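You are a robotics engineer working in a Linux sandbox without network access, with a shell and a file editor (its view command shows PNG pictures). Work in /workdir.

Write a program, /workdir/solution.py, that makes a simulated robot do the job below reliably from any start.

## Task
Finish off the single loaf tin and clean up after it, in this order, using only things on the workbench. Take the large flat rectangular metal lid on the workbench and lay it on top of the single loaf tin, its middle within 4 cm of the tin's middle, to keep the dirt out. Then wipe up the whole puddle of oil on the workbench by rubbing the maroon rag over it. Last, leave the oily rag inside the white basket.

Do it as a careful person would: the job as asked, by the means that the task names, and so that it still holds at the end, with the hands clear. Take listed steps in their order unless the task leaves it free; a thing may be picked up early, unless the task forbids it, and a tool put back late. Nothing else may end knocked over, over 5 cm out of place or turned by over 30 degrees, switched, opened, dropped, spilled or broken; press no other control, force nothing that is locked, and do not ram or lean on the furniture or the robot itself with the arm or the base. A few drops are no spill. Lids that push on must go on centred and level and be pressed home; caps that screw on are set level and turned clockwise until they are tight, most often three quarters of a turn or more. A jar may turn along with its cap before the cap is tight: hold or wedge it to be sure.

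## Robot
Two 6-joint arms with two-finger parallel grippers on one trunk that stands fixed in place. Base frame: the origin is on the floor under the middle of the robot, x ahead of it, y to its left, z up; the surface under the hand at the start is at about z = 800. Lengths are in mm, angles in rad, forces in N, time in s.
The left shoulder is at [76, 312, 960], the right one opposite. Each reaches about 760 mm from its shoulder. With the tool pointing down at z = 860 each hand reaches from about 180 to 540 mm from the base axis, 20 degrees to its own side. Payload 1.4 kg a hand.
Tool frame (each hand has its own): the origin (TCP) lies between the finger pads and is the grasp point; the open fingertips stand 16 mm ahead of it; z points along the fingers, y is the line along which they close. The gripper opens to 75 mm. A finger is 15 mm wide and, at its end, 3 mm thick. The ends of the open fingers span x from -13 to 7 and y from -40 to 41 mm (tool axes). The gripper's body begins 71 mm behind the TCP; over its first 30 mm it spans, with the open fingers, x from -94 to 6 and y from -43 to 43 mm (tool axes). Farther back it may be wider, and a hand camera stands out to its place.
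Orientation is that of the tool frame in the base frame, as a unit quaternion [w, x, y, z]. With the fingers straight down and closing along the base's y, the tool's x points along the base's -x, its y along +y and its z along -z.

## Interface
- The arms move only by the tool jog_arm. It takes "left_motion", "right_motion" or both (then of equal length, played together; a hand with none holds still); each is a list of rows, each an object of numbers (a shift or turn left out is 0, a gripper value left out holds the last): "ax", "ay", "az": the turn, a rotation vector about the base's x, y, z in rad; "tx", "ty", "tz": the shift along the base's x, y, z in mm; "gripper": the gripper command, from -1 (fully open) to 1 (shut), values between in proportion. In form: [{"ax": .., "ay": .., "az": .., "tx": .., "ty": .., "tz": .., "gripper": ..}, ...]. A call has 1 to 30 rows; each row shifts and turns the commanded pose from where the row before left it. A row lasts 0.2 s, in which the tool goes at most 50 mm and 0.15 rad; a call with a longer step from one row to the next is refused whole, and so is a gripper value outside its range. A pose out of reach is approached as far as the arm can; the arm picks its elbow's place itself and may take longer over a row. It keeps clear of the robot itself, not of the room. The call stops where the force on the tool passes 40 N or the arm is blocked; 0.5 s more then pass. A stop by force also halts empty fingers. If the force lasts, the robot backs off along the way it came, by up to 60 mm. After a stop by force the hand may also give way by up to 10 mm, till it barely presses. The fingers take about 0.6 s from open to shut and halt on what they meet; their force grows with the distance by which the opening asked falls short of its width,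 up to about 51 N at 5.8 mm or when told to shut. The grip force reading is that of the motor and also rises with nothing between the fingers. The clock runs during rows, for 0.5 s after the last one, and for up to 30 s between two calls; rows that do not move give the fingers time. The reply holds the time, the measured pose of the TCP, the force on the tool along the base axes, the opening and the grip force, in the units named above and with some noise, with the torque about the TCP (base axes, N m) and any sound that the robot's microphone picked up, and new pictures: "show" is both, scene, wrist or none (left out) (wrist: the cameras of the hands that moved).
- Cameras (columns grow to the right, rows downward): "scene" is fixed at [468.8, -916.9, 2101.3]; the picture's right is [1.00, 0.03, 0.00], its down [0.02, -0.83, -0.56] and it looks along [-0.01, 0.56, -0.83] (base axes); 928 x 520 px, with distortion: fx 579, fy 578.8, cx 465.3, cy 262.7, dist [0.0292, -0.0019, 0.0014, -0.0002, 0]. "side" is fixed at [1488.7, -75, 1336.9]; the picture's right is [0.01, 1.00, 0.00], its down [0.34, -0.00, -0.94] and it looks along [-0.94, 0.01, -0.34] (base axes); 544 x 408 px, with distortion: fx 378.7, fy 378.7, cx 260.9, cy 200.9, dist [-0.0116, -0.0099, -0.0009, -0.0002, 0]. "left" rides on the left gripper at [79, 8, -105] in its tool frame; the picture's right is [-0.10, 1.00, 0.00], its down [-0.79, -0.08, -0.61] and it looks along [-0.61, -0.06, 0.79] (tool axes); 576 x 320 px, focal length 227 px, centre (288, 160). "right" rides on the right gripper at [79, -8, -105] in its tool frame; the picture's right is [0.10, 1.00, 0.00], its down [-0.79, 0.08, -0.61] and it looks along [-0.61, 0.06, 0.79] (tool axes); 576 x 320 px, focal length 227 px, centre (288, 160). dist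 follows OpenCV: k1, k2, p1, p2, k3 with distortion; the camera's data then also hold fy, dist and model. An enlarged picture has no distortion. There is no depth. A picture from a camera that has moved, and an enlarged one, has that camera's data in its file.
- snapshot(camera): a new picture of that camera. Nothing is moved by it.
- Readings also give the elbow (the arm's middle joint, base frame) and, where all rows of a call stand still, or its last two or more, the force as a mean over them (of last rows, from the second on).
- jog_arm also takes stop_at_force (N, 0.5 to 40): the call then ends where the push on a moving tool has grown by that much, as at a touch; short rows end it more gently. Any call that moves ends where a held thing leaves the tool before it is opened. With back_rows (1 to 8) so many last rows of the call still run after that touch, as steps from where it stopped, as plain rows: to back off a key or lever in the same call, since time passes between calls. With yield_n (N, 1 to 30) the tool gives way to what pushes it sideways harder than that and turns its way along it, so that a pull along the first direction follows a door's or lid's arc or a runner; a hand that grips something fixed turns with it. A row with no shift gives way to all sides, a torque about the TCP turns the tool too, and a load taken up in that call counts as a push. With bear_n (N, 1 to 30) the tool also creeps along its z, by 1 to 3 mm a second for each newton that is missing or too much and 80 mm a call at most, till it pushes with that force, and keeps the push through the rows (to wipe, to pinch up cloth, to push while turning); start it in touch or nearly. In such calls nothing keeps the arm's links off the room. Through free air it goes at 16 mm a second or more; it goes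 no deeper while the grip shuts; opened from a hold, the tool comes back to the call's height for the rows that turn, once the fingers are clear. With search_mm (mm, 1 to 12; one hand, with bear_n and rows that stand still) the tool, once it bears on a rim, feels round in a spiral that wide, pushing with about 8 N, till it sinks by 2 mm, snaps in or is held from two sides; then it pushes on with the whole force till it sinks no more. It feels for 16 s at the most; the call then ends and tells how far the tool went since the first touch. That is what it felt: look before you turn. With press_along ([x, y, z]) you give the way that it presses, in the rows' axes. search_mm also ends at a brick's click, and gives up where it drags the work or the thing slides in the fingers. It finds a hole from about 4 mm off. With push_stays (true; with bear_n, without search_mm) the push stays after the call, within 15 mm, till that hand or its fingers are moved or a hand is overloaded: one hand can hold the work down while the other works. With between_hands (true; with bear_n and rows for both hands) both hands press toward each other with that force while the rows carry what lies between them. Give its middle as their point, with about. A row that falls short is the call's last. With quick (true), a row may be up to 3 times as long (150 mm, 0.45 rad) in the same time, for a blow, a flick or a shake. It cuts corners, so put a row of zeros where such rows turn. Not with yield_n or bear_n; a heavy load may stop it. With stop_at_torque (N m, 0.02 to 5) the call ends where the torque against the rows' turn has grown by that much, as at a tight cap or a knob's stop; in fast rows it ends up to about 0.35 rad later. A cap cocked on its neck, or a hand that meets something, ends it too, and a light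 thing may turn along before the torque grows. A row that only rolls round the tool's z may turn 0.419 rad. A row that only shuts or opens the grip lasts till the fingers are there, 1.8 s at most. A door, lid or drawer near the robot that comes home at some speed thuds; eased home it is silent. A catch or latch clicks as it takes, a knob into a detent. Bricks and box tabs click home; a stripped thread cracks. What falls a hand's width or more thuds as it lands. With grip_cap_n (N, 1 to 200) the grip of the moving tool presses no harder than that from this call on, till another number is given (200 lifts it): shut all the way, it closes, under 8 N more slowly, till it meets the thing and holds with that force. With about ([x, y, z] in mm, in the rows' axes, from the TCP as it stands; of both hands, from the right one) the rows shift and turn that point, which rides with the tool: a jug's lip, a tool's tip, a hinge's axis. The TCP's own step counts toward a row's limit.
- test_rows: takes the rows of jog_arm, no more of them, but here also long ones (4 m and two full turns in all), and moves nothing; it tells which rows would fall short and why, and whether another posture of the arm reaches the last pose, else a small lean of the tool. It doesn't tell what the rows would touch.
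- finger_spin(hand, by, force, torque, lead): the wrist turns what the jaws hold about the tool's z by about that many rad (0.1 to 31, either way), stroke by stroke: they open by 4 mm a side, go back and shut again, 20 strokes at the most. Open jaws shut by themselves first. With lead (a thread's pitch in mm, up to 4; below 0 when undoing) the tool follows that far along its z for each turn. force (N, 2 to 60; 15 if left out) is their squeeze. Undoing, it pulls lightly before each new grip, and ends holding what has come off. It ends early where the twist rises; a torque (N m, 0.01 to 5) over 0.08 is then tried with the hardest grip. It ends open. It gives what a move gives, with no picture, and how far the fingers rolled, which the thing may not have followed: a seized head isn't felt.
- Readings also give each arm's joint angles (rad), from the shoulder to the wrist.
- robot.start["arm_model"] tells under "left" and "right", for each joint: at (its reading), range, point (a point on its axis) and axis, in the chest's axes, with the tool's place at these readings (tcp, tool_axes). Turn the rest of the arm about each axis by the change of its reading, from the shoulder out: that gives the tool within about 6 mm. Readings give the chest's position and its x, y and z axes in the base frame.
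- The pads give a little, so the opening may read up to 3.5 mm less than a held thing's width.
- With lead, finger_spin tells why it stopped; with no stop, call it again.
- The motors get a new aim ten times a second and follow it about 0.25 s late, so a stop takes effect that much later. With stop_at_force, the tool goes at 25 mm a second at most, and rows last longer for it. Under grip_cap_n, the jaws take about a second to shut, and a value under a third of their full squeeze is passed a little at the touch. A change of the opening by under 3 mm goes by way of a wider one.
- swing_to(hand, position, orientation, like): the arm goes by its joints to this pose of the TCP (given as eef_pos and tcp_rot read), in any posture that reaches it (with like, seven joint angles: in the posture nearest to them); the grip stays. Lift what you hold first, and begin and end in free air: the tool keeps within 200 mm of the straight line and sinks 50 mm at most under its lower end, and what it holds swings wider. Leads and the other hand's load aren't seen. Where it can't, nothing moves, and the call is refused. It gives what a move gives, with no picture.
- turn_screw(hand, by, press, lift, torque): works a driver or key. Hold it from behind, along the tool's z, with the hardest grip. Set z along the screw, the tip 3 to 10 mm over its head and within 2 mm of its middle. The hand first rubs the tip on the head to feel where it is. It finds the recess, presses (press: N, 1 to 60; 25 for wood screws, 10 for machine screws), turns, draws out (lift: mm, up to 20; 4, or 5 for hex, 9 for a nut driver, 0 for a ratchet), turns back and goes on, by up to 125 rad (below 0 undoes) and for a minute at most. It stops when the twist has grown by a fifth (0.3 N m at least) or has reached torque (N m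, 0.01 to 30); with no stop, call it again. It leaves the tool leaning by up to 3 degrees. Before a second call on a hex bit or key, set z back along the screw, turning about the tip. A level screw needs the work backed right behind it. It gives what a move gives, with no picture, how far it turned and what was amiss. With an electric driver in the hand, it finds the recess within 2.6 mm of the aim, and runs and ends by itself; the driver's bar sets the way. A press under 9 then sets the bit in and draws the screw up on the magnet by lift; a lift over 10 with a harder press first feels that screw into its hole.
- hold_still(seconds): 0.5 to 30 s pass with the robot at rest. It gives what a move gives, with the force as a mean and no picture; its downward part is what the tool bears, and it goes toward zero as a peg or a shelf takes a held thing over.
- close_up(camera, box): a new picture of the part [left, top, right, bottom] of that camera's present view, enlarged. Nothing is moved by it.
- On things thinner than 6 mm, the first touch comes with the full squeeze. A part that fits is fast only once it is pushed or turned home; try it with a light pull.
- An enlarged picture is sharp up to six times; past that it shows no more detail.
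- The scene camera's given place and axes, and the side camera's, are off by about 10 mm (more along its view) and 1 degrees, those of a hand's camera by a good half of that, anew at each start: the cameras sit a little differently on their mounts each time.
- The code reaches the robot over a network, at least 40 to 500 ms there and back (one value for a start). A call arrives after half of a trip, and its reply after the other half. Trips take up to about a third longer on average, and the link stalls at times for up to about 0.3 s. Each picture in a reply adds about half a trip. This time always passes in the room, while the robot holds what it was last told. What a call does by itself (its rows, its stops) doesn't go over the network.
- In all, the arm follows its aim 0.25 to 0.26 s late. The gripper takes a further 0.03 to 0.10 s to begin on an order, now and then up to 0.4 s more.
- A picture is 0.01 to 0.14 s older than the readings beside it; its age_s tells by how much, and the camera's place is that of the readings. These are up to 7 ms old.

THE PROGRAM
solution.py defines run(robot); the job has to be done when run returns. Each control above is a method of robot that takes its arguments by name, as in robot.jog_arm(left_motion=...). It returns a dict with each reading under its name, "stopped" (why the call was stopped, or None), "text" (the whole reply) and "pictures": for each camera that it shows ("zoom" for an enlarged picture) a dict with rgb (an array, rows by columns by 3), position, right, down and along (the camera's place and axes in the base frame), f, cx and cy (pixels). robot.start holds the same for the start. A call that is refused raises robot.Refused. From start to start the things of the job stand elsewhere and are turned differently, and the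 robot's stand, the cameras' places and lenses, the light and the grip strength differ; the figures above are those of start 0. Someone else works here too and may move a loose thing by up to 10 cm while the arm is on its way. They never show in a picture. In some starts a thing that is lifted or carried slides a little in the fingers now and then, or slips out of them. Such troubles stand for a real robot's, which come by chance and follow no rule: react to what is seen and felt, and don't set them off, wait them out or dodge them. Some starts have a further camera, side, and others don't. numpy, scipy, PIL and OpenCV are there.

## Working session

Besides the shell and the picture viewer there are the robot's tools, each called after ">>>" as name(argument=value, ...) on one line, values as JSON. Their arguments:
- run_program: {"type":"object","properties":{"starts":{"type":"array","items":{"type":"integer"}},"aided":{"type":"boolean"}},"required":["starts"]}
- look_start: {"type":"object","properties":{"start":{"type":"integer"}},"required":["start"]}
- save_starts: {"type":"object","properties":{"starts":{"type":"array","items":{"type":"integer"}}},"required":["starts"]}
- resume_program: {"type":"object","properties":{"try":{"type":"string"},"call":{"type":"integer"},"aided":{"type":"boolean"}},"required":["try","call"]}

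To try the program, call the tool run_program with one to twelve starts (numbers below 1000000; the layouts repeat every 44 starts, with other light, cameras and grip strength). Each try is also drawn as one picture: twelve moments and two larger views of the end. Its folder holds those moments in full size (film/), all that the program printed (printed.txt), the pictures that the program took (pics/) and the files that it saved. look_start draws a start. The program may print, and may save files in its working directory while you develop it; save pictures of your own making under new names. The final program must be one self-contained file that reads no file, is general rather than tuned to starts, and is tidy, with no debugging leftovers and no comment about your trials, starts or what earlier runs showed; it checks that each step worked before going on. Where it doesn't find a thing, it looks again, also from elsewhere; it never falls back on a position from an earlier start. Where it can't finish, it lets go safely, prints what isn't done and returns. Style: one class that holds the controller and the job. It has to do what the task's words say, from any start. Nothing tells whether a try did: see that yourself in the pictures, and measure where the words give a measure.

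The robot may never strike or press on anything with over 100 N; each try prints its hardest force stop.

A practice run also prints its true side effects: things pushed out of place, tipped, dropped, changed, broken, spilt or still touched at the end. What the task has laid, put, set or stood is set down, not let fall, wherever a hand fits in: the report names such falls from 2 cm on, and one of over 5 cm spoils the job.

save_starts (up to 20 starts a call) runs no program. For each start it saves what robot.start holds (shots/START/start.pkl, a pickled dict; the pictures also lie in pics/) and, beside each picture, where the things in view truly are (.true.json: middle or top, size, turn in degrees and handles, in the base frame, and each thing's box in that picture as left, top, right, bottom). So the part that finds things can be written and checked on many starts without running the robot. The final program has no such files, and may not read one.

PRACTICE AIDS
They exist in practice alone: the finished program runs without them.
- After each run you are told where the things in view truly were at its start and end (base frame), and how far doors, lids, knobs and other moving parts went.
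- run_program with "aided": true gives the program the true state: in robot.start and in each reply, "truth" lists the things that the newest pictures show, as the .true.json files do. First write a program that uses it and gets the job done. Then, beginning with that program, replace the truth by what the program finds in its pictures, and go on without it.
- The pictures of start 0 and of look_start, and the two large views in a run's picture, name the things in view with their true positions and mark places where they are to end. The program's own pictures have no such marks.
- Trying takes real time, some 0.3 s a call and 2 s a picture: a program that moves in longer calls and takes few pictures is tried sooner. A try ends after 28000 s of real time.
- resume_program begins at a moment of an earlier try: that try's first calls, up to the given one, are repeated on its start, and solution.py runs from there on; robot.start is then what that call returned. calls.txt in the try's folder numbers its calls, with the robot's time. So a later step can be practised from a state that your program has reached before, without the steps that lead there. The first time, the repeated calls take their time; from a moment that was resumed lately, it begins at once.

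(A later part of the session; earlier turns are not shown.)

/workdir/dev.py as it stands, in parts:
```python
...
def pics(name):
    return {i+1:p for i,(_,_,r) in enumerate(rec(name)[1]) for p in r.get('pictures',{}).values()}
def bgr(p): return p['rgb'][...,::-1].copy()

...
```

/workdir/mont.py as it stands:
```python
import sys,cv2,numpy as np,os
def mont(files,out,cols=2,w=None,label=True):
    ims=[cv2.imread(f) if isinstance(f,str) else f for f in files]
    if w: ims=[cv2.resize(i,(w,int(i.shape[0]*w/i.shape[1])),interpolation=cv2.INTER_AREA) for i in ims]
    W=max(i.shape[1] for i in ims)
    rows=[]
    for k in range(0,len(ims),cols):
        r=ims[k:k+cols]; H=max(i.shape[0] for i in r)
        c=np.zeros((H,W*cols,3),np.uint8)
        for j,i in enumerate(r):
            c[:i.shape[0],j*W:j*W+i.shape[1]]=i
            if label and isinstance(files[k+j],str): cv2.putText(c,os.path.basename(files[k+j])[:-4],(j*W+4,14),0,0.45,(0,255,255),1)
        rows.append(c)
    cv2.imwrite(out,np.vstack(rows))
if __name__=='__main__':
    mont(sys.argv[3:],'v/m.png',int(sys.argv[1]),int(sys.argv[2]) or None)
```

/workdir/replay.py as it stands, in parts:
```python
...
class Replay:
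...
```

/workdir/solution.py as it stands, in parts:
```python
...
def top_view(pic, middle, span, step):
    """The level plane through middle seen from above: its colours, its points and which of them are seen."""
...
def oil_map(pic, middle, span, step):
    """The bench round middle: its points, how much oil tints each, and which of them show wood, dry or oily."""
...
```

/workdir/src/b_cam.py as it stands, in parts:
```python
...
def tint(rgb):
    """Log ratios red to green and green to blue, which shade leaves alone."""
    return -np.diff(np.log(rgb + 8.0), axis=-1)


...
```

```bash
cd /workdir && sed -n 1,330p src/d_ctl.py
```

```text
# ---------------------------------------------------------------- the robot and its job

class Failed(Exception):
    """A step did not work."""


class Job:
    PARK = np.array([-1.4, -0.2, 1.8, 1.0, np.pi / 2, 0.0])
    LOOKOUT = np.array([0.2, -0.1, 1.3, 1.45, np.pi / 2, 0.0])

    def __init__(self, robot):
        self.robot = robot
        self.readings = dict(robot.start)
        self.aim = {hand: self.joints(hand) for hand in SIDE}
        self.joint_error = {hand: np.zeros(6) for hand in SIDE}
        self.base_error = {hand: np.zeros(3) for hand in SIDE}
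        self.mount_error = {hand: np.zeros(3) for hand in SIDE}
        self.fixed = {name: pic for name, pic in robot.start["pictures"].items() if name not in SIDE}
        self.camera_error = {name: np.zeros(6) for name in self.fixed}
        self.shut = {hand: False for hand in SIDE}
        self.colours = {}
        self.things = {}
        self.round_tin = self.puddle = self.edge = self.hold = None

    # ------------------------------------------------------------ arms

    def joints(self, hand):
        return np.array(self.readings[hand + "_joint angles"])[[0, 1, 3, 4, 5, 6]]

    def gap(self, hand):
        return self.readings[hand + "_finger_gap"]

    def holding(self, hand):
        return self.shut[hand] and self.gap(hand) > 0.7

    def pose_at(self, hand, q):
        """Where the tool truly is when the joints read q."""
        pos, rot = tool_pose(hand, q + self.joint_error[hand])
        return pos + self.base_error[hand], rot

    def solve(self, hand, pose):
        """The readings that bring the tool nearest to this pose, and the reach that is to spare in mm."""
        pos = pose[0] - self.base_error[hand]
        q = joints_for(hand, pos, pose[1])
        short = pos - tool_pose(hand, q)[0]
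        pos, rot = tool_pose(hand, q - self.joint_error[hand])
        q = joints_for(hand, pos + short, rot)
        points, _ = arm_points(hand, q)
        return q, UPPER_ARM + FOREARM - np.linalg.norm(points[2] - points[0]) - np.linalg.norm(pos + short - points[4])

    def joints_at(self, hand, pose):
        """The readings that put the tool at this pose, leant about the TCP where the wrist would meet its end."""
        for _ in range(12):
            q, spare = self.solve(hand, pose)
            beyond = q[3] - np.clip(q[3], *LIMITS[3])
            if abs(beyond) < 1e-3:
                break
            pose = pose[0], turn(-0.6 * beyond * turn(-SIDE[hand] * q[0] * UP) @ Y) @ pose[1]
        if spare < -25 or to_limits(q).min() < -0.025:
            raise Failed(f"the {hand} arm cannot reach where it has to go")
        return q

    def leeway(self, hand, pose):
        """How easy a pose is for the arm: 1 or more with room in every joint, 0 at a limit, negative beyond."""
        q, spare = self.solve(hand, pose)
        return min(spare / 15, (to_limits(q) / [0.15, 0.15, 0.1, 0.15, 0.25, 0.15]).min())

    def pose(self, hand):
        return self.pose_at(hand, self.joints(hand))

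    def aimed(self, hand):
        return self.pose_at(hand, self.aim[hand])

    def follow(self, hand, path, step=45, gap=None, rest=0):
        """Go along a dense path of joint readings in rows of at most step mm, then stand for rest rows."""
        poses = [tool_pose(hand, q) for q in [self.aim[hand], *path]]

        def change(a, b):
            return np.r_[b[0] - a[0], turn_vector(b[1] @ a[1].T)]

        stops = poses[:1]
        for pose, after in zip(poses[1:], poses[2:]):
            if (np.linalg.norm(change(stops[-1], after).reshape(2, 3), axis=1) * [1, 310]).max() > step:
                stops.append(pose)
        stops += poses[-1:] * (1 + rest)
        rows = [dict(zip(("tx", "ty", "tz", "ax", "ay", "az"), change(a, b).tolist())) for a, b in zip(stops, stops[1:])]
        if gap is not None:
            rows[0]["gripper"] = 1 - 2 * gap / 75
            self.shut[hand] = gap == 0
        for first in range(0, len(rows), 30):
            reply = self.robot.jog_arm(**{hand + "_motion": rows[first:first + 30]})
            self.readings.update(reply)
            trouble = reply["stopped"] or next((key for key in reply if "out of reach" in key), None)
            if trouble:
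                self.aim[hand] = self.joints(hand)
                raise Failed(f"the {hand} arm stopped: {trouble}")
        self.aim[hand] = path[-1]

    def move(self, hand, *poses, step=25, **how):
        """Go in straight lines through these poses."""
        path = []
        for (pos, rot), (next_pos, next_rot) in zip((self.aimed(hand), *poses), poses):
            change = np.r_[next_pos - pos, turn_vector(next_rot @ rot.T)]
            count = int(8 * max(np.linalg.norm(change[:3]), 310 * np.linalg.norm(change[3:])) / step) + 2
            path += [self.joints_at(hand, nudged((pos, rot), change * t)) for t in np.linspace(0, 1, count)]
        self.follow(hand, path, step, **how)

    def shift(self, hand, by, **how):
        pos, rot = self.aimed(hand)
        self.move(hand, (pos + by, rot), **how)

    def swing(self, hand, q, **how):
        """Go by the joints, through free air."""
        self.follow(hand, np.linspace(self.aim[hand], q, 500), **how)

    def settle(self, hand, pose, tolerance=3):
        """Take out what the soft joints leave between the tool and this pose."""
        for _ in range(3):
            pos, rot = self.pose(hand)
            miss = np.r_[pose[0] - pos, turn_vector(pose[1] @ rot.T)]
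            if np.linalg.norm(miss[:3]) < tolerance:
                break
            self.move(hand, nudged(self.aimed(hand), 0.8 * miss))

    def grip(self, hand, gap):
        self.follow(hand, [self.aim[hand]], gap=gap, rest=4)

    def park(self, hand):
        """Rise clear of the things on the bench and swing aside, out of the cameras' way."""
        q = self.aim[hand].copy()
        while tool_pose(hand, q)[0][2] < 1020 and q[1] > -0.6:
            q[1] -= 0.02
        if q[1] != self.aim[hand][1]:
            self.swing(hand, q, step=30)
        if not np.allclose(q, self.PARK):
            self.swing(hand, self.PARK)

    # ------------------------------------------------------------ eyes

    def prepared(self, camera, pic):
        """A camera's picture with its true place, the bench's colour and what the arms hide."""
        if camera in SIDE:
            read, true = tool_pose(camera, self.joints(camera)), self.pose(camera)
            place = placed(placed(pic["position"], inverse(read)) + self.mount_error[camera], true)
            pic = corrected(pic, np.r_[place - pic["position"], turn_vector(true[1] @ read[1].T)])
            pic = hide_fingers(pic, true, self.gap(camera))
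        else:
            joints = {hand: self.joints(hand) + self.joint_error[hand] for hand in SIDE}
            pic = hide_arms(corrected(pic, self.camera_error[camera]), joints)
        if camera not in self.colours:
            self.colours[camera] = bench_colour(pic)
        return dict(pic, wood=self.colours[camera][0], light=self.colours[camera][1], camera=camera)

    def picture(self, camera):
        return self.prepared(camera, self.robot.snapshot(camera=camera)["pictures"][camera])

    def close_up(self, camera, points, margin=60):
        """An enlarged picture from a fixed camera that takes in these points and a margin in mm."""
        whole = corrected(self.fixed[camera], self.camera_error[camera])
        pixels = project(whole, points)
        margin = margin * whole["f"] / np.linalg.norm(np.mean(points, axis=0) - whole["position"])
        size = np.array(whole["rgb"].shape[1::-1])
        low = np.clip(pixels.min(0) - margin, 0, size - 24)
        high = np.clip(pixels.max(0) + margin, low + 24, size)
        reply = self.robot.close_up(camera=camera, box=np.r_[low, high].astype(int).tolist())
        return self.prepared(camera, reply["pictures"]["zoom"])

    def close_up_of(self, camera, kind, pose):
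        if camera in SIDE:
            return self.picture(camera)
        return self.close_up(camera, placed(rectangle(*SIZE[kind][:2]), pose))

    def measure(self, kind, guess, spread, cameras):
        """The pose of a thing's top face, sought near a guess; None if its edges are not there."""
        pics = [self.close_up_of(camera, kind, guess) for camera in cameras]
        views = [(pic, kind, lambda x, pic=pic: outline(pic, kind, nudged(guess, x), x[6:])) for pic in pics]
        change, shares = fit_edges(views, [*spread, 1, 0.7])
        return nudged(guess, change) if max(shares) > 0.65 else None

    def true_camera(self, camera, known):
        """Correct a fixed camera's place by the robot's beam and by the things of known size and height.

        Unless their places are known, the things are moved along with the camera's rays.
        """
        beam = self.close_up(camera, np.array([[x, y, BEAM[1, 2]] for x in BEAM[:, 0] for y in BEAM[:, 1]]))
        pieces = box_outline(beam, *BEAM, 40)
        views = [(beam, "beam", lambda x: project(corrected(beam, x[:6]), pieces))]
        kinds = list(self.things)

        def pose_of(kind, x):
            pos, rot = self.things[kind]
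            ray, eye = turn(x[3:6]) @ (pos - beam["position"]), beam["position"] + x[:3]
            slide_x, slide_y, yaw = x[6:].reshape(-1, 3)[kinds.index(kind)]
            return (pos if known else along_ray(eye, ray, TOP[kind])) + [slide_x, slide_y, 0], turn(yaw * UP) @ rot

        def view_of(kind):
            pic = self.close_up_of(camera, kind, self.things[kind])
            return pic, kind, lambda x: outline(corrected(pic, x[:6]), kind, pose_of(kind, x))

        slack = [0.5, 0.5, 0.003] if known else [5, 5, 0.03]
        x, _ = fit_edges(views + [view_of(kind) for kind in kinds], [14] * 3 + [0.015] * 3 + slack * len(kinds))
        self.camera_error[camera] += x[:6]
        self.things = {kind: pose_of(kind, x) for kind in kinds}

    def true_arm(self, hand, kind, pose):
        """Correct an arm's readings by what its camera shows of a thing whose pose is known."""
        pic, q, tool = self.picture(hand), self.joints(hand), self.pose(hand)

        def draw(x):
            pos, rot = tool_pose(hand, q + x[:6])
            return outline(pic, kind, combined(tool, combined(inverse((pos + x[6:], rot)), pose)))

        x, (share,) = fit_edges([(pic, kind, draw)], [0.021, 0.021, 0.031, 0.044, 0.044, 0.044, 5, 5, 4])
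        if share > 0.6:
            self.joint_error[hand], self.base_error[hand] = x[:6], x[6:]
        return share > 0.6

    def search(self, pic, kind, middle, within):
        """The lid, tin or basket round middle, and level at its height, in a picture; None if it does not show."""
        others = [(self.things[other][0], apart) for other, apart in (("lid", 130), ("basket", 200))
                  if kind == "tin" and other in self.things]
        for score, guess in find_rectangles(pic, kind, middle, within):
            if score > 0.25 and all(np.linalg.norm(guess[0] - pos) > apart for pos, apart in others):
                slide = 25 if kind == "basket" else 12
                pose = self.measure(kind, guess, [slide, slide, 12, 0.015, 0.015, 0.05], [pic["camera"]])
                if pose is not None:
                    pos = along_ray(pic["position"], pose[0] - pic["position"], middle[2])
                    return facing((pos, turn(heading(pose[1][:, 0]) * UP)), X + Y)
        return None

    def look_for(self, name, find):
        """What find makes of the first picture in which it finds anything, from one viewpoint after another."""
        for camera in ["scene", *self.fixed, *(hand for hand in SIDE if not self.holding(hand))]:
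            if camera in SIDE:
                self.park(camera)
                self.swing(camera, self.LOOKOUT, gap=4, rest=1)
            found = find(self.picture(camera))
            if camera in SIDE:
                self.park(camera)
            if found is not None:
                return found
        raise Failed(f"no camera shows the {name}")

    def locate(self, kind):
        """Find the lid, tin or basket afresh: near its last place if it has one, else anywhere."""
        places = [(self.things[kind][0], 150)] if kind in self.things else []
        places.append((at_height(WORK_AREA[0], TOP[kind]), WORK_AREA[1]))
        self.things[kind] = self.look_for(kind, lambda pic: next(filter(None, (self.search(pic, kind, *at) for at in places)), None))
        return self.things[kind]

    def survey(self):
        """Clear the cameras' view, find the things, and correct the cameras' places."""
        for hand in SIDE:
            shift = camera_shift(self.robot.start["pictures"][hand], self.pose(hand), self.gap(hand))
            if shift is not None:
                self.mount_error[hand] = shift
            self.park(hand)
        pic = self.picture("scene")
        for kind, top in TOP.items():
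            pose = self.search(pic, kind, at_height(WORK_AREA[0], top), WORK_AREA[1])
            if pose is not None:
                self.things[kind] = pose
        self.true_camera("scene", known=False)
        if "side" in self.fixed:
            self.true_camera("side", known=True)
        self.round_tin = self.locate("lid")[0]

    # ------------------------------------------------------------ the lid

    def lid_approach(self, lid, grip):
        """Tool poses for a grip: looking at the lid, ready at its side or end, pinching it, and lifting it."""
        def shifted(x, y, z):
            return combined(lid, (grip[0] + [x, y, z], grip[1]))

        aside = grip[0][1]
        ready = max(shifted(-58, 0, -3), shifted(-20, 100 - aside, -3), key=lambda pose: self.leeway("left", pose))
        return shifted(5, 80 - aside, 125), ready, shifted(0, 0, 0), shifted(0, 0, 70)

    def plan_lid_grip(self, lid, tin):
        """The level pinch on the lid's free end, in the lid's frame, that leaves the joints most room."""
        def merit(choice):
            grip = lid_grip(*choice)
            taking = min(self.leeway("left", pose) for pose in self.lid_approach(lid, grip))
            laying = min(self.leeway("left", combined(over_tin(tin, *at), grip)) for at in ((15, 40, 40), (-15, 20, 0)))
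            return 1.5 * min(taking, 1) + min(laying, 1) - 0.4 * abs(choice[0] - 0.75) - 0.004 * abs(choice[1])

        return lid_grip(*max(((slant, aside) for slant in np.arange(0.4, 1.4, 0.05) for aside in range(-30, 41, 10)), key=merit))

    def still_there(self, kind, pose):
        if np.linalg.norm(self.locate(kind)[0] - pose[0]) > 8:
            raise Failed(f"the {kind} is no longer where it was")

    def take_lid(self, lid, tin):
        grip = self.plan_lid_grip(lid, tin)
        look, beside, pinch, lifted = self.lid_approach(lid, grip)
        self.swing("left", self.joints_at("left", look), gap=4, rest=1)
        self.still_there("lid", lid)
        if not self.true_arm("left", "lid", lid):
            raise Failed("the hand's camera does not show the lid")
        self.move("left", (beside[0] + 70 * UP, beside[1]), beside, gap=50)
        self.settle("left", beside, 5)
        self.still_there("lid", lid)
        self.shift("left", pinch[0] - beside[0], step=15)
        self.settle("left", pinch)
        self.grip("left", 0)
        self.hold = self.first_hold = combined(inverse(self.pose("left")), lid)
        self.shift("left", lifted[0] - pinch[0], step=10)

    def held_lid(self):
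        return combined(self.pose("left"), self.hold)

    def see_held_lid(self):
        """Measure how the lid sits in the hand."""
        if not self.holding("left"):
            raise Failed("the lid is not in the hand")
        expected = self.held_lid()
        expected[0][2] = combined(self.pose("left"), self.first_hold)[0][2]
        lid = self.measure("lid", expected, [15, 15, 6, 0.05, 0.05, 0.1], self.fixed)
        if lid is not None:
            self.hold, self.things["lid"] = combined(inverse(self.pose("left")), lid), lid
        return self.held_lid()

    def steer_lid(self, *poses, **how):
        """Move the held lid through these poses, allowing for the arm's present sag."""
        handle = combined(inverse(self.held_lid()), self.aimed("left"))
        self.move("left", *(combined(pose, handle) for pose in poses), **how)

    def carry_lid(self, tin, share):
```

```bash
cd /workdir && sed -n '331,$p' src/d_ctl.py; cat dbg.py mk.sh lg.sh
```

```text
        """Swing the lid, level and just above the rim, this share of the way to over the tin."""
        (pos, rot), (end, _) = self.see_held_lid(), over_tin(tin, 10, 50, 50)
        start, sweep = heading(rot[:, 0]), heading(tin[1][:, 0]) - heading(rot[:, 0])
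        tab, end_tab = pos - LID[0] / 2 * rot[:, 0], end - LID[0] / 2 * tin[1][:, 0]
        tab[2] = end_tab[2]
        turns = [(t, turn((start + sweep * t ** 1.3) * UP)) for t in np.linspace(0, share, 9)]
        self.steer_lid(*((tab + t * (end_tab - tab) + LID[0] / 2 * r[:, 0], r) for t, r in turns), step=22)

    def lay_lid(self):
        """Dip the far end onto the rim, work it till its flange drops over, draw it home, and slip the fingers out."""
        self.carry_lid(self.things["tin"], 0.5)
        tin = self.locate("tin")
        self.carry_lid(tin, 1)
        for near, far in ((35, 35), (28, 20), (22, -8)):
            self.see_held_lid()
            self.steer_lid(over_tin(tin, 10, near, far), step=8)
        self.see_held_lid()
        self.steer_lid(*(over_tin(tin, 8, 22, -5, yaw) for yaw in (0.04, -0.04, 0)), step=5)
        self.see_held_lid()
        self.steer_lid(over_tin(tin, -8, 18, 0), step=5)
        self.things["lid"] = over_tin(tin, -7, 2, 2)
        self.shift("left", 8 * UP, gap=18, step=3, rest=1)
        self.shift("left", -65 * tin[1][:, 0] - 8 * UP, step=8)

    def cover_tin(self):
        if not self.holding("left"):
            self.park("left")
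            self.take_lid(self.locate("lid"), self.locate("tin"))
        self.lay_lid()
        self.shift("left", 60 * UP, step=20)
        self.park("left")
        self.locate("lid")

    # ------------------------------------------------------------ the rag

    def down(self, hand, pos):
        """The tool at pos, as nearly upright as the joints allow."""
        poses = [pointing_down(hand, pos, lean) for lean in np.arange(0.2, 1.5, 0.02)]
        return max(poses, key=lambda pose: min(self.leeway(hand, pose), 0.7))

    def room(self, points):
        """How far these points of the bench are from the loaf tin, the round tin and the basket."""
        round_tin = np.linalg.norm((points - self.round_tin)[..., :2], axis=-1) - ROUND_TIN[0]
        boxes = [distance_from(points, kind, self.things[kind]) for kind in ("tin", "basket") if kind in self.things]
        return np.min([round_tin, *boxes], axis=0)

    def pinch_room(self, hand, points):
        """How much reach and room are to spare, in mm, when this hand pinches at each of these points."""
        out = (points - arm_base(hand)) * [1, 1, 0]
        far = np.linalg.norm(out, axis=-1)
        wrist = points - unit(out) * np.interp(far, [520, 650], [100, 130])[:, None]
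        return np.min([PINCH_REACH - far, far - 230, self.room(points) - 65, self.room(wrist) - 45], axis=0)

    def bench_spots(self):
        return np.array([[x, y, BENCH] for x in np.arange(self.edge + 60, 760, 15) for y in range(-400, 601, 15)])

    def press_down(self, hand, pos, depth):
        """Lower the fingertips onto the bench till the tool stays depth mm above where it would be in free air."""
        self.settle(hand, self.down(hand, at_height(pos, BENCH + 60)), 6)
        self.shift(hand, -20 * UP, step=10)
        free = self.pose(hand)[0][2] - self.aimed(hand)[0][2]
        short = 25
        for _ in range(6):
            self.shift(hand, -short * UP, step=8)
            short = depth - (self.pose(hand)[0][2] - self.aimed(hand)[0][2] - free)
            if short < 3:
                break

    def take_rag(self, hand):
        """Pinch the rag where it is easy to reach, and raise the pinch a little."""
        def pinch_point():
            points, depth = self.look_for("rag", find_rag)
            merit = np.minimum(depth - 15, self.pinch_room(hand, points))
            return points[np.argmax(np.minimum(merit, 30) + 0.05 * depth)]

        point = pinch_point()
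        self.swing(hand, self.joints_at(hand, self.down(hand, at_height(point, BENCH + 250))), gap=55)
        self.move(hand, self.down(hand, at_height(point, BENCH + 60)), step=25)
        self.press_down(hand, point, 14)
        self.grip(hand, 0)
        self.rise_to(hand, 70)
        if not self.holding(hand):
            raise Failed("the pinch missed the rag")

    def carry_rag(self, hand, point, height):
        """Lift the rag to this height over the bench and take it over a point."""
        here, z = self.aimed(hand)[0], BENCH + height
        way = np.r_[np.linspace(here, at_height(here, z), 5)[1:], np.linspace(at_height(here, z), at_height(point, z), 5)[1:]]
        self.move(hand, *(self.down(hand, pos) for pos in way), step=28, rest=2)

    def rise_to(self, hand, height):
        here = self.aimed(hand)[0]
        self.move(hand, *(self.down(hand, pos) for pos in np.linspace(here, at_height(here, BENCH + height), 5)), step=22)

    def rub(self, oil):
        """Rub the rag over these points of the bench, first along x and then along y."""
        middle = (oil.min(0) + oil.max(0)) / 2
        self.carry_rag("left", middle, 250)
        self.rise_to("left", 60)
        self.press_down("left", middle, 12)
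        pos, rot = self.aimed("left")
        corners = np.r_[strokes_over(oil, 0), strokes_over(oil, 1), [middle[:2]]]
        self.move("left", *(self.down("left", at_height(corner, pos[2])) for corner in corners), step=20)

    def oil_left(self):
        """Hold the rag where it does not hide the wiped place, and return the points that are still oily."""
        middle, eye = self.puddle.mean(0), self.fixed["scene"]["position"]

        def out_of_sight(spot):
            points, _ = arm_points("left", self.joints_at("left", self.down("left", at_height(spot, BENCH + 270))))
            chain = np.vstack([points, spot])
            off = np.linalg.norm(np.cross(np.linspace(chain[:-1], chain[1:], 6) - middle, unit(eye - middle)), axis=-1)
            return min(off.min(), 200) - 0.1 * np.linalg.norm(spot - middle)

        spots = self.bench_spots()[::7]
        spots = spots[(spots[:, 0] > self.edge + 110) & (self.pinch_room("left", spots) > 10)]
        self.carry_rag("left", max(spots, key=out_of_sight), 270)
        pic = self.close_up("scene", middle + rectangle(200, 200), 20)
        points, oil, bench = oil_map(pic, middle, 100, 2)
        smears = patches(bench & (oil - np.median(oil[bench]) > 0.04), 8)
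        return points[np.any(smears, axis=0)] if smears else None

    def wipe_oil(self):
        self.puddle = oil = self.look_for("puddle", find_puddle)
        self.edge = bench_edge(self.picture("scene"), oil.mean(0))
        self.take_rag("left")
        for _ in range(3):
            self.rub(oil)
            oil = self.oil_left()
            if oil is None:
                break

    def stow_rag(self):
        spots = self.bench_spots()
        merit = np.min([self.pinch_room(hand, spots) for hand in SIDE] + [spots[:, 0] - self.edge - 80], axis=0)
        self.carry_rag("left", spots[np.argmax(merit)], 270)
        self.rise_to("left", 35)
        self.grip("left", 60)
        self.rise_to("left", 150)
        self.park("left")
        basket = self.locate("basket")
        self.take_rag("right")
        self.carry_rag("right", basket[0], 440)
        self.rise_to("right", 60)
        self.grip("right", 60)
        self.rise_to("right", 200)
        self.picture("right")
        self.park("right")
        self.picture("scene")


def run(robot):
    job = Job(robot)
    job.survey()
    job.cover_tin()
    job.wipe_oil()
    job.stow_rag()


# ======== debug wrapper (practice only)
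import pickle, traceback
np.set_printoptions(precision=1, suppress=True, linewidth=220)
NAME={'lid':'large tin lid','tin':'large loaf tin','basket':'white basket','rag':'maroon rag'}
LOG=[]; KEEP={}
def log(*a):
    LOG.append(f"{SPY.t:6.1f} #{SPY.n} "+' '.join(f'{x:.2f}' if isinstance(x,(float,np.floating)) else str(x) for x in a))
class Spy:
    def __init__(s,robot):
        s.r=robot; s.start=robot.start; s.Refused=robot.Refused; s.T={}; s.t=0; s.n=0; s.calls=[]; s.note(robot.start)
    def note(s,r):
        for t in r.get('truth',[]): s.T[t['name']]=t
        s.t=r.get('t',s.t)
    def __getattr__(s,name):
        def call(**kw):
            r=getattr(s.r,name)(**kw); s.note(r); s.n+=1; s.calls.append((name,kw,r))
            if r.get('stopped') or any('reach' in k or 'sound' in k or 'heard' in k for k in r): log('!!',r.get('stopped'),{k:r[k] for k in r if 'reach' in k or 'sound' in k or 'heard' in k})
            return r
        return call
def tpose(kind):
    t=SPY.T.get(NAME[kind])
    if t is None: return None
    c=np.array(t['centre'],float); c[2]+=SIZE[kind][2]/2
    return c,turn(np.radians(t['yaw']+(0 if kind=='basket' else 90))*UP),t['tilt']
def ang(R): return np.degrees([heading(R[:,0]),np.arcsin(R[2,0]),np.arcsin(R[2,1])])
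def vs(kind,pose):
    if pose is None: return f'{kind} None'
    t=tpose(kind); m=90 if kind=='basket' else 180
    return f'{kind} {pose[0]} ypr {ang(pose[1])}'+('' if t is None else f' err {pose[0]-t[0]} yaw {(ang(pose[1])[0]-ang(t[1])[0]+m/2)%m-m/2:.1f} truetilt {t[2]}')
def deg(x): return np.r_[x[:3],np.degrees(x[3:6])]
_fit=fit_edges
def fit_edges(views,spread):
    r=_fit(views,spread); KEEP['share']=(np.array(r[1])*100).astype(int); return r
def wrap(name,after):
    f=getattr(Job,name,None)
    if f is None: return
    def g(j,*a,**k):
        r=f(j,*a,**k)
        try: log(name,*after(j,r,*a))
        except Exception as e: log(name,'logfail',repr(e))
        return r
    setattr(Job,name,g)
def short(kind,pose):
    t=tpose(kind)
    return f'{kind} {pose[0]} {ang(pose[1])}'+('' if t is None else f' err {pose[0]-t[0]}')
def ends(j,l): return placed(placed(np.array([[-168,0,0],[168,0,0]]),l),inverse(j.things['tin']))
def ragt():
    t=SPY.T.get('maroon rag'); return '' if t is None else f"rag {t['centre']} top {t['top_z']}"
def hs(j,h): return f"p {j.pose(h)[0]} aim {j.aimed(h)[0]} lean {np.degrees(np.arccos(-j.pose(h)[1][2,2])):.0f} F {j.readings[h+'_force']} gap {j.gap(h)}"
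wrap('locate',lambda j,r,k,*a:(short(k,r),KEEP['share']))
wrap('true_camera',lambda j,r,c:(c,deg(j.camera_error[c]),KEEP['share'],*[f'{k} {(j.things[k][0]-tpose(k)[0])[:2]}' for k in j.things if tpose(k) and c=='scene']))
wrap('true_arm',lambda j,r,h,*a:(np.degrees(j.joint_error[h]),j.base_error[h],KEEP['share'],j.mount_error[h]))
wrap('see_held_lid',lambda j,r,*a:(*ends(j,r),'roll',ang(r[1])[2],'tcp',inverse(j.hold)[0],KEEP['share'],'err',r[0]-tpose('lid')[0] if tpose('lid') else ''))
wrap('press_down',lambda j,r,h,*a:(hs(j,h),))
wrap('take_rag',lambda j,r,h:(hs(j,h),ragt()))
wrap('carry_rag',lambda j,r,h,*a:(hs(j,h),))
wrap('rub',lambda j,r,oil:(oil.min(0)[:2],oil.max(0)[:2],'edge',j.edge,hs(j,'left')))
wrap('oil_left',lambda j,r:(None,) if r is None else (len(r)*4,r.mean(0)))
_run=run
def run(robot):
    global SPY
    SPY=Spy(robot)
    try: _run(SPY)
    except Exception: log(traceback.format_exc())
    finally:
        open('log.txt','w').write('\n'.join(LOG)+'\n')
        if type(robot).__name__!='Replay':
            for _,_,r in SPY.calls:
                for p in r.get('pictures',{}).values(): p['rgb']=cv2.imencode('.png',p['rgb'])[1]
            pickle.dump((robot.start,SPY.calls),open('rec.pkl','wb'))
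#!/bin/bash
# mk.sh [test files]: practice build
cd /workdir; cat src/[a-d]_*.py "$@" dbg.py > solution.py; python3 -m py_compile solution.py
#!/bin/bash
# lg.sh run [grep-v pattern]
for d in /workdir/runs/$1*/; do echo "== $(basename $d)"; grep -v '^ *File\|^    [a-z_~]\|^ *[~^]*$' $d/log.txt | grep -v "${2:-zzzz}" | tr -s ' ' | cut -c1-190; done
```

```bash
cd /workdir && ls runs | tail -8; ls runs/015_start0; ./lg.sh 015 'locate\|true_cam\|see_held'; cat dev.py sp.py replay.py
```

```text
013_start0
013_start10
014_start0
014_start1
014_start2
015_start0
015_start1
015_start2
calls.txt
film
film.png
log.txt
pics
printed.txt
rec.pkl
solution.py
== 015_start0
 21.5 #26 true_arm [ 1.6 -1.1 0.9 -2.2 4. -2. ] [-8.6 -1.4 0.2] [95] [ 1.4 -1.8 8.8]
 78.4 #74 press_down p [662.5 138.7 818.2] aim [653.5 139.5 794.3] lean 40 F [5.0, -1.4, 3.9] gap 55.0
 82.8 #76 take_rag p [652.4 139.6 859.1] aim [653.5 139.5 870. ] lean 38 F [2.0, -1.4, -1.8] gap 2.1 rag [703.0, 108.0, 815.0] top 870.0
 86.9 #77 carry_rag p [ 469.7 150.7 1046.6] aim [ 465.5 149. 1050. ] lean 23 F [4.5, -1.3, 1.3] gap 2.1
 94.0 #82 press_down p [467.2 148.6 820.9] aim [463.1 147.5 802.5] lean 12 F [-0.1, 0.1, 7.5] gap 2.1
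 116.5 #86 rub [428. 110.] [503. 188.] edge 299.27 p [493.7 155.5 818.9] aim [465.5 149. 802.5] lean 17 F [4.9, 1.4, 3.6] gap 2.1
 122.4 #87 carry_rag p [ 657.8 182.7 1072.1] aim [ 659.3 185. 1070. ] lean 57 F [1.7, -0.3, 0.8] gap 2.1
 122.4 #88 oil_left 1004 [469.6 178.4 800. ]
 125.6 #89 carry_rag p [ 475.2 175.3 1044.6] aim [ 470.3 175.5 1050. ] lean 23 F [5.5, -1.0, 2.7] gap 2.1
 132.7 #94 press_down p [472. 175.4 823.7] aim [468.1 175. 804.5] lean 12 F [-0.9, 1.2, 6.5] gap 2.1
 145.9 #96 rub [443.3 159.5] [497.3 191.5] edge 299.27 p [492.1 164.8 818.6] aim [470.3 175.5 804.5] lean 17 F [2.4, -0.9, 4.4] gap 2.1
 151.7 #97 carry_rag p [ 655.9 183.1 1076.3] aim [ 659.3 185. 1070. ] lean 57 F [-3.4, -0.3, -0.6] gap 2.1
 151.7 #98 oil_left None
 154.8 #99 carry_rag p [ 451.7 126.4 1062.4] aim [ 449.3 125. 1070. ] lean 24 F [-2.0, 1.1, -3.1] gap 2.1
 179.4 #112 press_down p [469.5 89.5 828.8] aim [468. 86.6 809.8] lean 25 F [7.4, 6.9, 5.4] gap 55.0
 183.6 #114 take_rag p [464. 85.9 857.5] aim [468. 86.6 870. ] lean 24 F [8.0, 8.0, -0.5] gap 6.7 rag [467.0, 85.0, 830.0] top 869.0
 192.2 #116 carry_rag p [ 472. -404.3 1240.4] aim [ 475.4 -408.6 1240. ] lean 57 F [-3.1, 1.6, -4.8] gap 6.4
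== 015_start1
 20.6 #26 true_arm [-0.5 -0.1 0.6 -2.2 -2.4 2.5] [-2.4 3.3 -0.9] [94] [ 5.1 2.3 -0.4]
 73.3 #72 press_down p [688.8 157.3 817.7] aim [679.8 160.4 794.8] lean 45 F [-2.5, 0.2, 3.9] gap 55.0
 81.3 #74 take_rag p [678.8 161.5 858. ] aim [679.8 160.4 870. ] lean 42 F [2.1, -0.6, -1.5] gap 2.7 rag [753.0, 111.0, 814.0] top 858.0
 85.2 #75 carry_rag p [ 517.6 151.2 1043.1] aim [ 515. 149. 1050.] lean 28 F [5.0, -1.2, 1.6] gap 2.7
 92.2 #80 press_down p [517.7 148.7 817.4] aim [513.1 148.7 800.5] lean 12 F [-0.1, 0.0, 4.6] gap 2.3
 112.8 #83 rub [482. 113.] [548. 185.] edge 349.58 p [534.2 154.6 816.5] aim [515. 149. 800.5] lean 16 F [6.9, -0.7, 5.5] gap 2.7
 119.3 #84 carry_rag p [ 513.5 438.4 1072.6] aim [ 514.6 440. 1070. ] lean 31 F [-2.3, -1.4, -0.6] gap 2.7
 119.3 #85 oil_left None
 123.2 #86 carry_rag p [ 498.4 81.3 1070.7] aim [ 499.6 80. 1070. ] lean 34 F [-0.5, 0.3, -0.3] gap 2.3
 149.6 #101 press_down p [519.8 89.8 820. ] aim [517.1 86.3 797.4] lean 33 F [2.2, 2.3, 7.0] gap 55.0
 153.9 #103 take_rag p [516.7 82.3 858.4] aim [517.1 86.3 870. ] lean 32 F [-7.1, -4.5, -2.4] gap 4.3 rag [495.0, 63.0, 841.0] top 889.0
 162.0 #105 carry_rag p [ 570.7 -386.8 1242.1] aim [ 573.6 -392.3 1240. ] lean 69 F [0.2, 0.6, 0.2] gap 3.9
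== 015_start2
 20.6 #26 true_arm [-1. 1. -1. 3.8 -1.7 -3.9] [ 7.3 -0.3 0.5] [100] [-0.3 -3.7 -2.6]
 72.9 #70 press_down p [585.5 110. 821.3] aim [584. 112. 810.6] lean 21 F [9.8, -3.7, 5.1] gap 55.1
 77.1 #72 take_rag p [582.1 111. 857.6] aim [584. 112. 870.] lean 20 F [-0.7, 0.2, -3.1] gap 2.0 rag [607.0, 99.0, 815.0] top 859.0
 81.6 #73 carry_rag p [ 365.8 148. 1046.2] aim [ 365. 147.5 1050. ] lean 11 F [3.9, -2.1, 3.0] gap 2.0
 87.8 #77 press_down p [367.2 144.7 822.3] aim [365. 147.5 807.7] lean 13 F [2.1, -1.2, 8.9] gap 2.0
 112.7 #81 rub [329. 107.] [401. 188.] edge 198.77 p [393.4 149.2 821.5] aim [365. 147.5 807.7] lean 17 F [3.0, 3.2, 4.4] gap 2.0
 119.1 #82 carry_rag p [ 572.6 124. 1070.1] aim [ 573.8 125. 1070. ] lean 41 F [3.0, -0.9, 1.6] gap 2.0
 119.1 #83 oil_left None
 122.0 #84 carry_rag p [ 378.7 157.4 1066.9] aim [ 378.8 155. 1070. ] lean 15 F [4.4, -1.8, 4.0] gap 2.0
 146.3 #97 press_down p [400.2 176.9 831.8] aim [395.3 171.4 810. ] lean 29 F [4.7, 7.8, 6.3] gap 55.1
 154.1 #99 take_rag p [395. 169.4 856.4] aim [395.3 171.4 870. ] lean 27 F [-0.4, -0.7, -2.4] gap 4.1 rag [388.0, 158.0, 826.0] top 865.0
 163.1 #101 carry_rag p [ 481.8 -393.5 1238.2] aim [ 478.7 -396.9 1240. ] lean 57 F [1.9, 0.1, 3.9] gap 3.8
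import glob,pickle,json,numpy as np,cv2
for f in sorted(glob.glob('/workdir/src/[a-d]_*.py')): exec(open(f).read())
from mont import mont
np.set_printoptions(precision=1,suppress=True,linewidth=200)
def tpose(T,name):
    t=T[name]; c=np.array(t['centre'],float); c[2]=t['foot_top_z'][1]
    return c,turn(np.radians(t['yaw']+(0 if 'basket' in name else 90))*UP)
def draw(pic,sets,crop=None):
    im=pic['rgb'][...,::-1].copy()
    for e in sets:
        for a,b in e:
            m=a*.3+b*.7; a=a*.7+b*.3
            cv2.line(im,tuple((a*16).astype(int).tolist()),tuple((m*16).astype(int).tolist()),(0,255,0),1,cv2.LINE_AA,4)
    return im
def woodof(pic):
    rgb,_,seen=top_view(pic,np.array([600,150,BENCH]),300,6)
    t=tint(rgb)[seen]; t=t[t[:,1]>=np.percentile(t[:,1],50)]
    return np.median(t,0)
def deg(x): return np.r_[x[:3],np.degrees(x[3:6])]
import os
def shot(n):
    T={}
    for f in glob.glob(f'/workdir/shots/{n}/pics/*.true.json'):
        j=json.load(open(f))
        for t in (j if isinstance(j,list) else j.get('things',j)): T[t['name']]=t
    return pickle.load(open(f'/workdir/shots/{n}/start.pkl','rb')),T
SHOTS=sorted(int(d) for d in os.listdir('/workdir/shots'))
NAME={'lid':'large tin lid','tin':'large loaf tin','basket':'white basket'}
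def jq(s): return {h:np.array(s[h+'_joint angles'])[[0,1,3,4,5,6]] for h in SIDE}
PARKQ={h:np.array([-1.4,-.2,1.8,1.0,1.571,0]) for h in SIDE}
def prep(pic,q,like=None):
    pic=hide_arms(pic,q); w,l=bench_colour(like or pic); return dict(pic,wood=w,light=l)
def rec(name):
    start,calls=pickle.load(open(f'/workdir/runs/{name}/rec.pkl','rb'))
    for _,_,r in calls:
        for p in r.get('pictures',{}).values(): p['rgb']=cv2.imdecode(p['rgb'],1)
    return start,calls
def pics(name):
    return {i+1:p for i,(_,_,r) in enumerate(rec(name)[1]) for p in r.get('pictures',{}).values()}
def bgr(p): return p['rgb'][...,::-1].copy()

def survey_sets():
    sets={}
    for n in [2,28,31,24,10,29]:
        s,C=rec(f'012_start{n}'); P=pics(f'012_start{n}'); sets[n]=({t['name']:t for t in s['truth']},P[5],dict(beam=P[6],lid=P[7],basket=P[8],tin=P[9]))
    for n in [0,1,3,5,7,8]:
        D=pickle.load(open(f'v/d{n}.pkl','rb')); sets[n]=(D['T'],D['scene'],dict(beam=D['zbeam'],lid=D['zlid'],basket=D['zbasket'],tin=D['ztin']))
    return sets
class Fake:
    def __init__(s,start): s.start=start
# sp.py COLS WIDTH run:idx,idx ...
import sys
from dev import *
ims=[]
for a in sys.argv[3:]:
    name,idx=a.split(':'); name=name.replace('s','_start'); P=pics(name); K=list(P)
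    for i in (K if idx=='all' else [int(x) for x in idx.split(',')]):
        i=K[i] if i<0 else i
        im=bgr(P[i]); w=int(sys.argv[2]); k=min(w/im.shape[1],0.75*w/im.shape[0]); im=cv2.resize(im,None,fx=k,fy=k,interpolation=cv2.INTER_AREA); cv2.putText(im,f'{name}:{i}',(3,13),0,.45,(0,255,255)); ims.append(im)
mont(ims,'v/m.png',int(sys.argv[1]))
# replay.py run... : feed recorded replies to the current solution.py
import sys,os,pickle,cv2
class Replay:
    Refused=RuntimeError
    def __init__(s,name):
        s.start,s.calls=pickle.load(open(f'/workdir/runs/{name}/rec.pkl','rb'))
    def __getattr__(s,name):
        def call(**kw):
            if not s.calls or s.calls[0][0]!=name: raise SystemExit
            r=s.calls.pop(0)[2]
            for p in r.get('pictures',{}).values(): p['rgb']=cv2.imdecode(p['rgb'],1)
            return r
        return call
src=open('/workdir/solution.py').read(); os.chdir('/tmp')
for name in sys.argv[1:]:
    g={'RUN':name}; exec(compile(src,'/workdir/solution.py','exec'),g)
    try: g['run'](Replay(name.replace('s','_start')))
    except SystemExit: pass
    print('==',name); print('\n'.join(g['LOG']))
```

View /workdir/runs/015_start0/film.png

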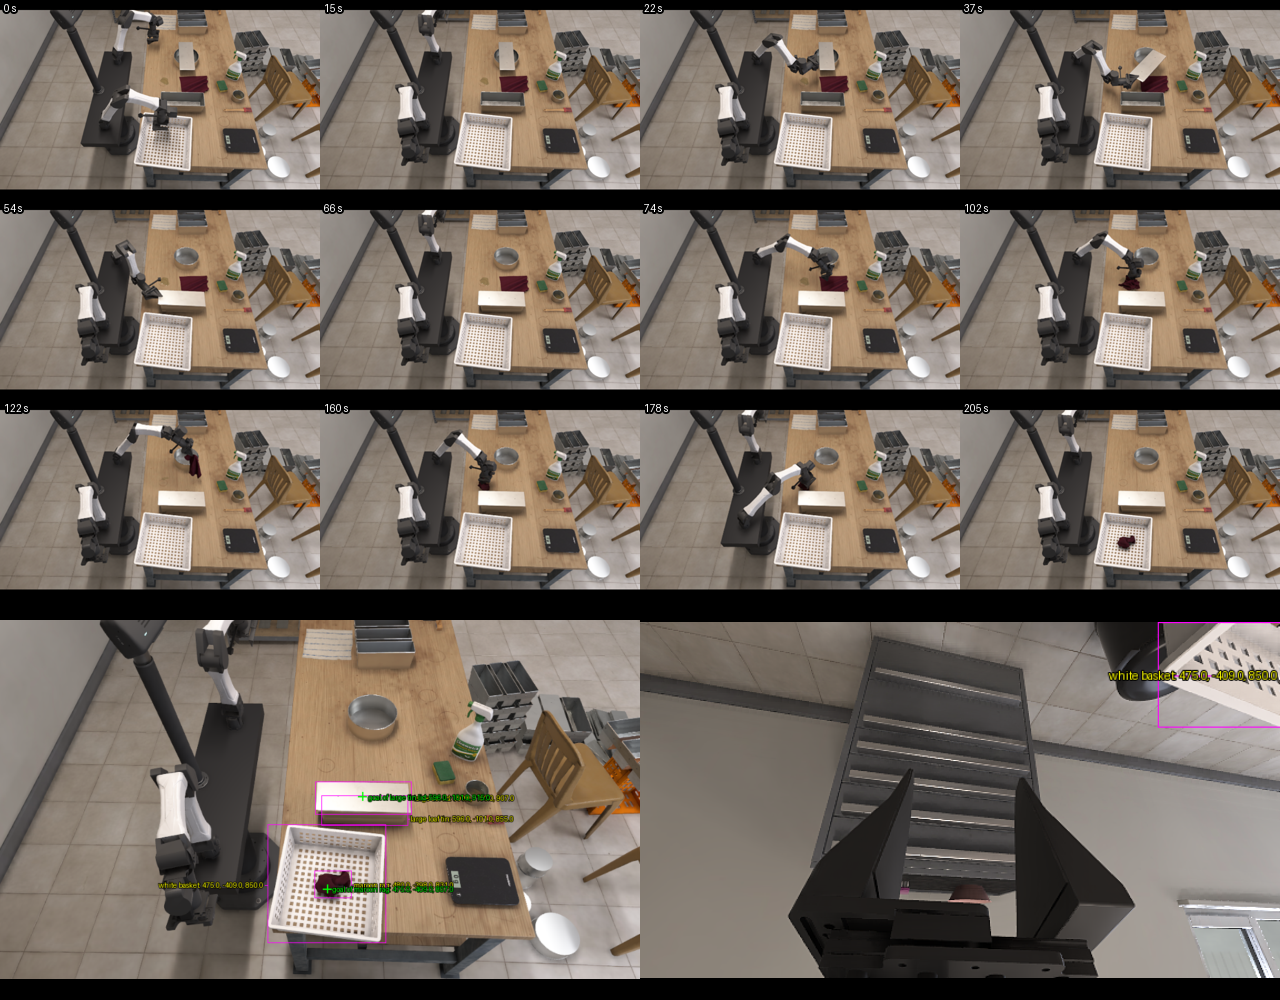

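```bash
cd /workdir && python3 sp.py 3 480 015s0:88,98,-2 015s1:85,-2 015s2:83,-2 015s2:-1 015s1:-1
```

```text
(no output)
```

View /workdir/v/m.png

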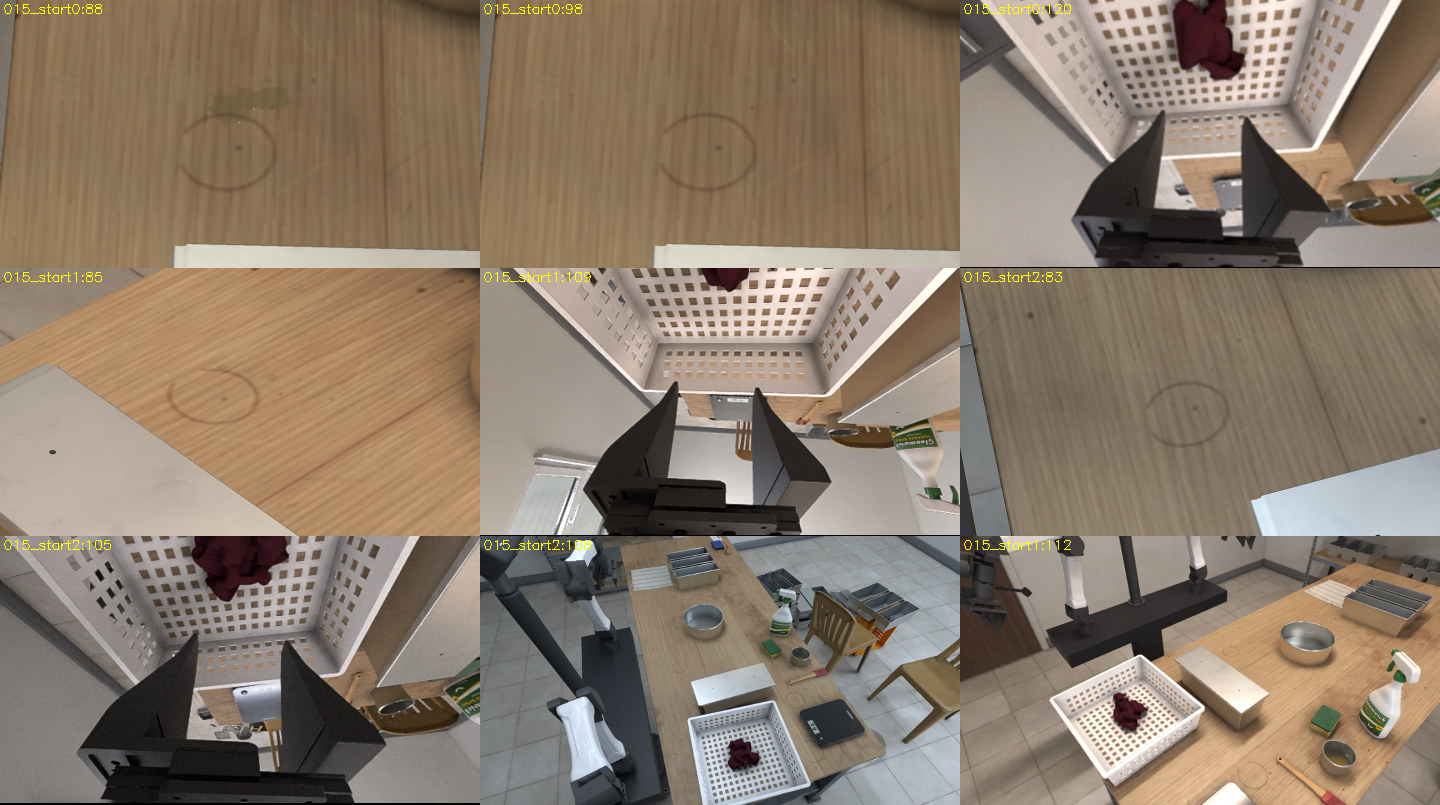

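```bash
cd /workdir && cat > x.py <<'E'
from dev import *
ims=[]
for n,i in (('015_start0',88),('015_start0',98),('015_start1',85),('015_start2',83)):
    p=pics(n)[i]; rgb=p['rgb'].astype(np.float32); print(rgb.shape,p['f'])
    t=tint(cv2.GaussianBlur(rgb,(0,0),2.5)); w=np.median(t.reshape(-1,2),0)
    o=t[...,1]*w[0]/w[1]-t[...,0]
    h,wd=o.shape; s=np.s_[h//2-150:h//2+150,wd//2-200:wd//2+200]
    ims.append(bgr(p)[s]); ims.append(cv2.cvtColor(np.uint8(np.clip(100+o*1500,0,255)),cv2.COLOR_GRAY2BGR)[s])
mont(ims,'v/m.png',4)
E
python3 x.py
```

```text
(518, 928, 3) 4415.8
(518, 928, 3) 4415.8
(518, 928, 3) 3054.8
(518, 928, 3) 2942.7
```

View /workdir/v/m.png

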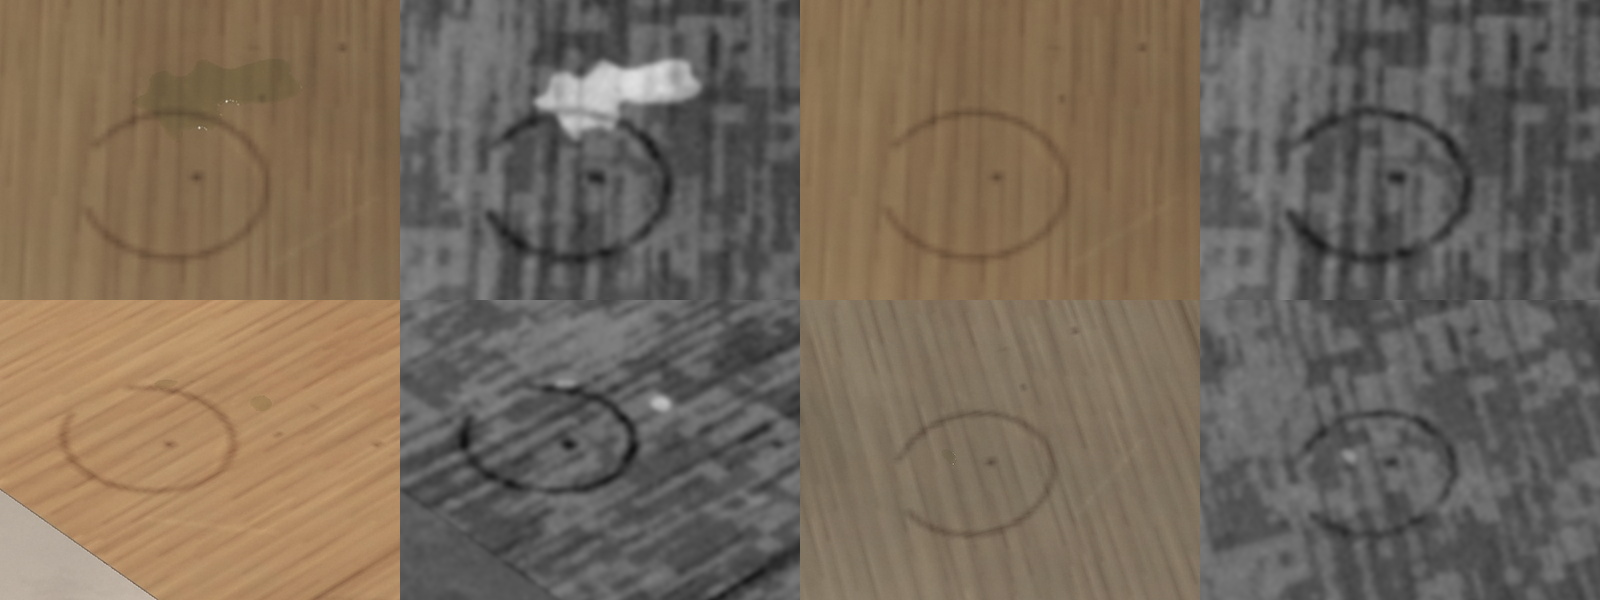

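```bash
cd /workdir && cat > x.py <<'E'
import sys,os,pickle,cv2,numpy as np
sys.argv=sys.argv[:1]
exec(open('replay.py').read())
out={}
for name in ['015s0','015s1','015s2']:
    g={'RUN':name}; exec(compile(src,'/workdir/solution.py','exec'),g)
    om=g['oil_map']
    def spy(pic,middle,span,step,om=om):
        if span==100: out[name,len(out)]=(pic,middle)
        return om(pic,middle,span,step)
    g['oil_map']=spy
    try: g['run'](Replay(name.replace('s','_start')))
    except SystemExit: pass
pickle.dump(out,open('/workdir/v/oil.pkl','wb')); print(out.keys())
E
python3 x.py; cat > x2.py <<'E'
from dev import *
D=pickle.load(open('v/oil.pkl','rb')); ims=[]
for k,(pic,mid) in D.items():
    rgb,points,seen=top_view(pic,mid,100,1)
    for sg in (1.2,2):
        t=tint(cv2.GaussianBlur(rgb,(0,0),sg)); w=pic['wood']
        o=t[...,1]*w[0]/w[1]-t[...,0]
        _,_,bench=oil_map(pic,mid,100,1)
        o=o-np.median(o[bench])
        pk=(o==cv2.dilate(o,np.ones((9,9))))&bench
        print(k,sg,'std %.4f'%o[bench].std(),np.sort(o[pk])[::-1][:8]*100)
        ims.append(cv2.resize(cv2.cvtColor(np.uint8(np.clip(60+o*3000,0,255)*bench),cv2.COLOR_GRAY2BGR),None,fx=1.7,fy=1.7))
mont(ims,'v/m.png',4)
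E
python3 x2.py
```

```text
dict_keys([('015s0', 0), ('015s0', 1), ('015s1', 2), ('015s2', 3)])
('015s0', 0) 1.2 std 0.0160 [8.4 7.7 7.7 7.4 7.  6.8 6.7 6.5]
('015s0', 0) 2 std 0.0150 [8.2 7.2 7.2 7.2 6.3 5.9 5.7 2.9]
('015s0', 1) 1.2 std 0.0121 [3.4 3.2 3.1 3.  3.  2.9 2.9 2.8]
('015s0', 1) 2 std 0.0111 [3.1 2.9 2.8 2.7 2.7 2.7 2.6 2.6]
('015s1', 2) 1.2 std 0.0119 [6.5 4.  2.7 2.6 2.6 2.6 2.5 2.5]
('015s1', 2) 2 std 0.0106 [5.7 3.2 2.4 2.4 2.3 2.3 2.2 2.2]
('015s2', 3) 1.2 std 0.0093 [3.5 2.2 2.1 2.  2.  2.  1.9 1.9]
('015s2', 3) 2 std 0.0083 [2.6 1.9 1.8 1.8 1.7 1.7 1.7 1.7]
```

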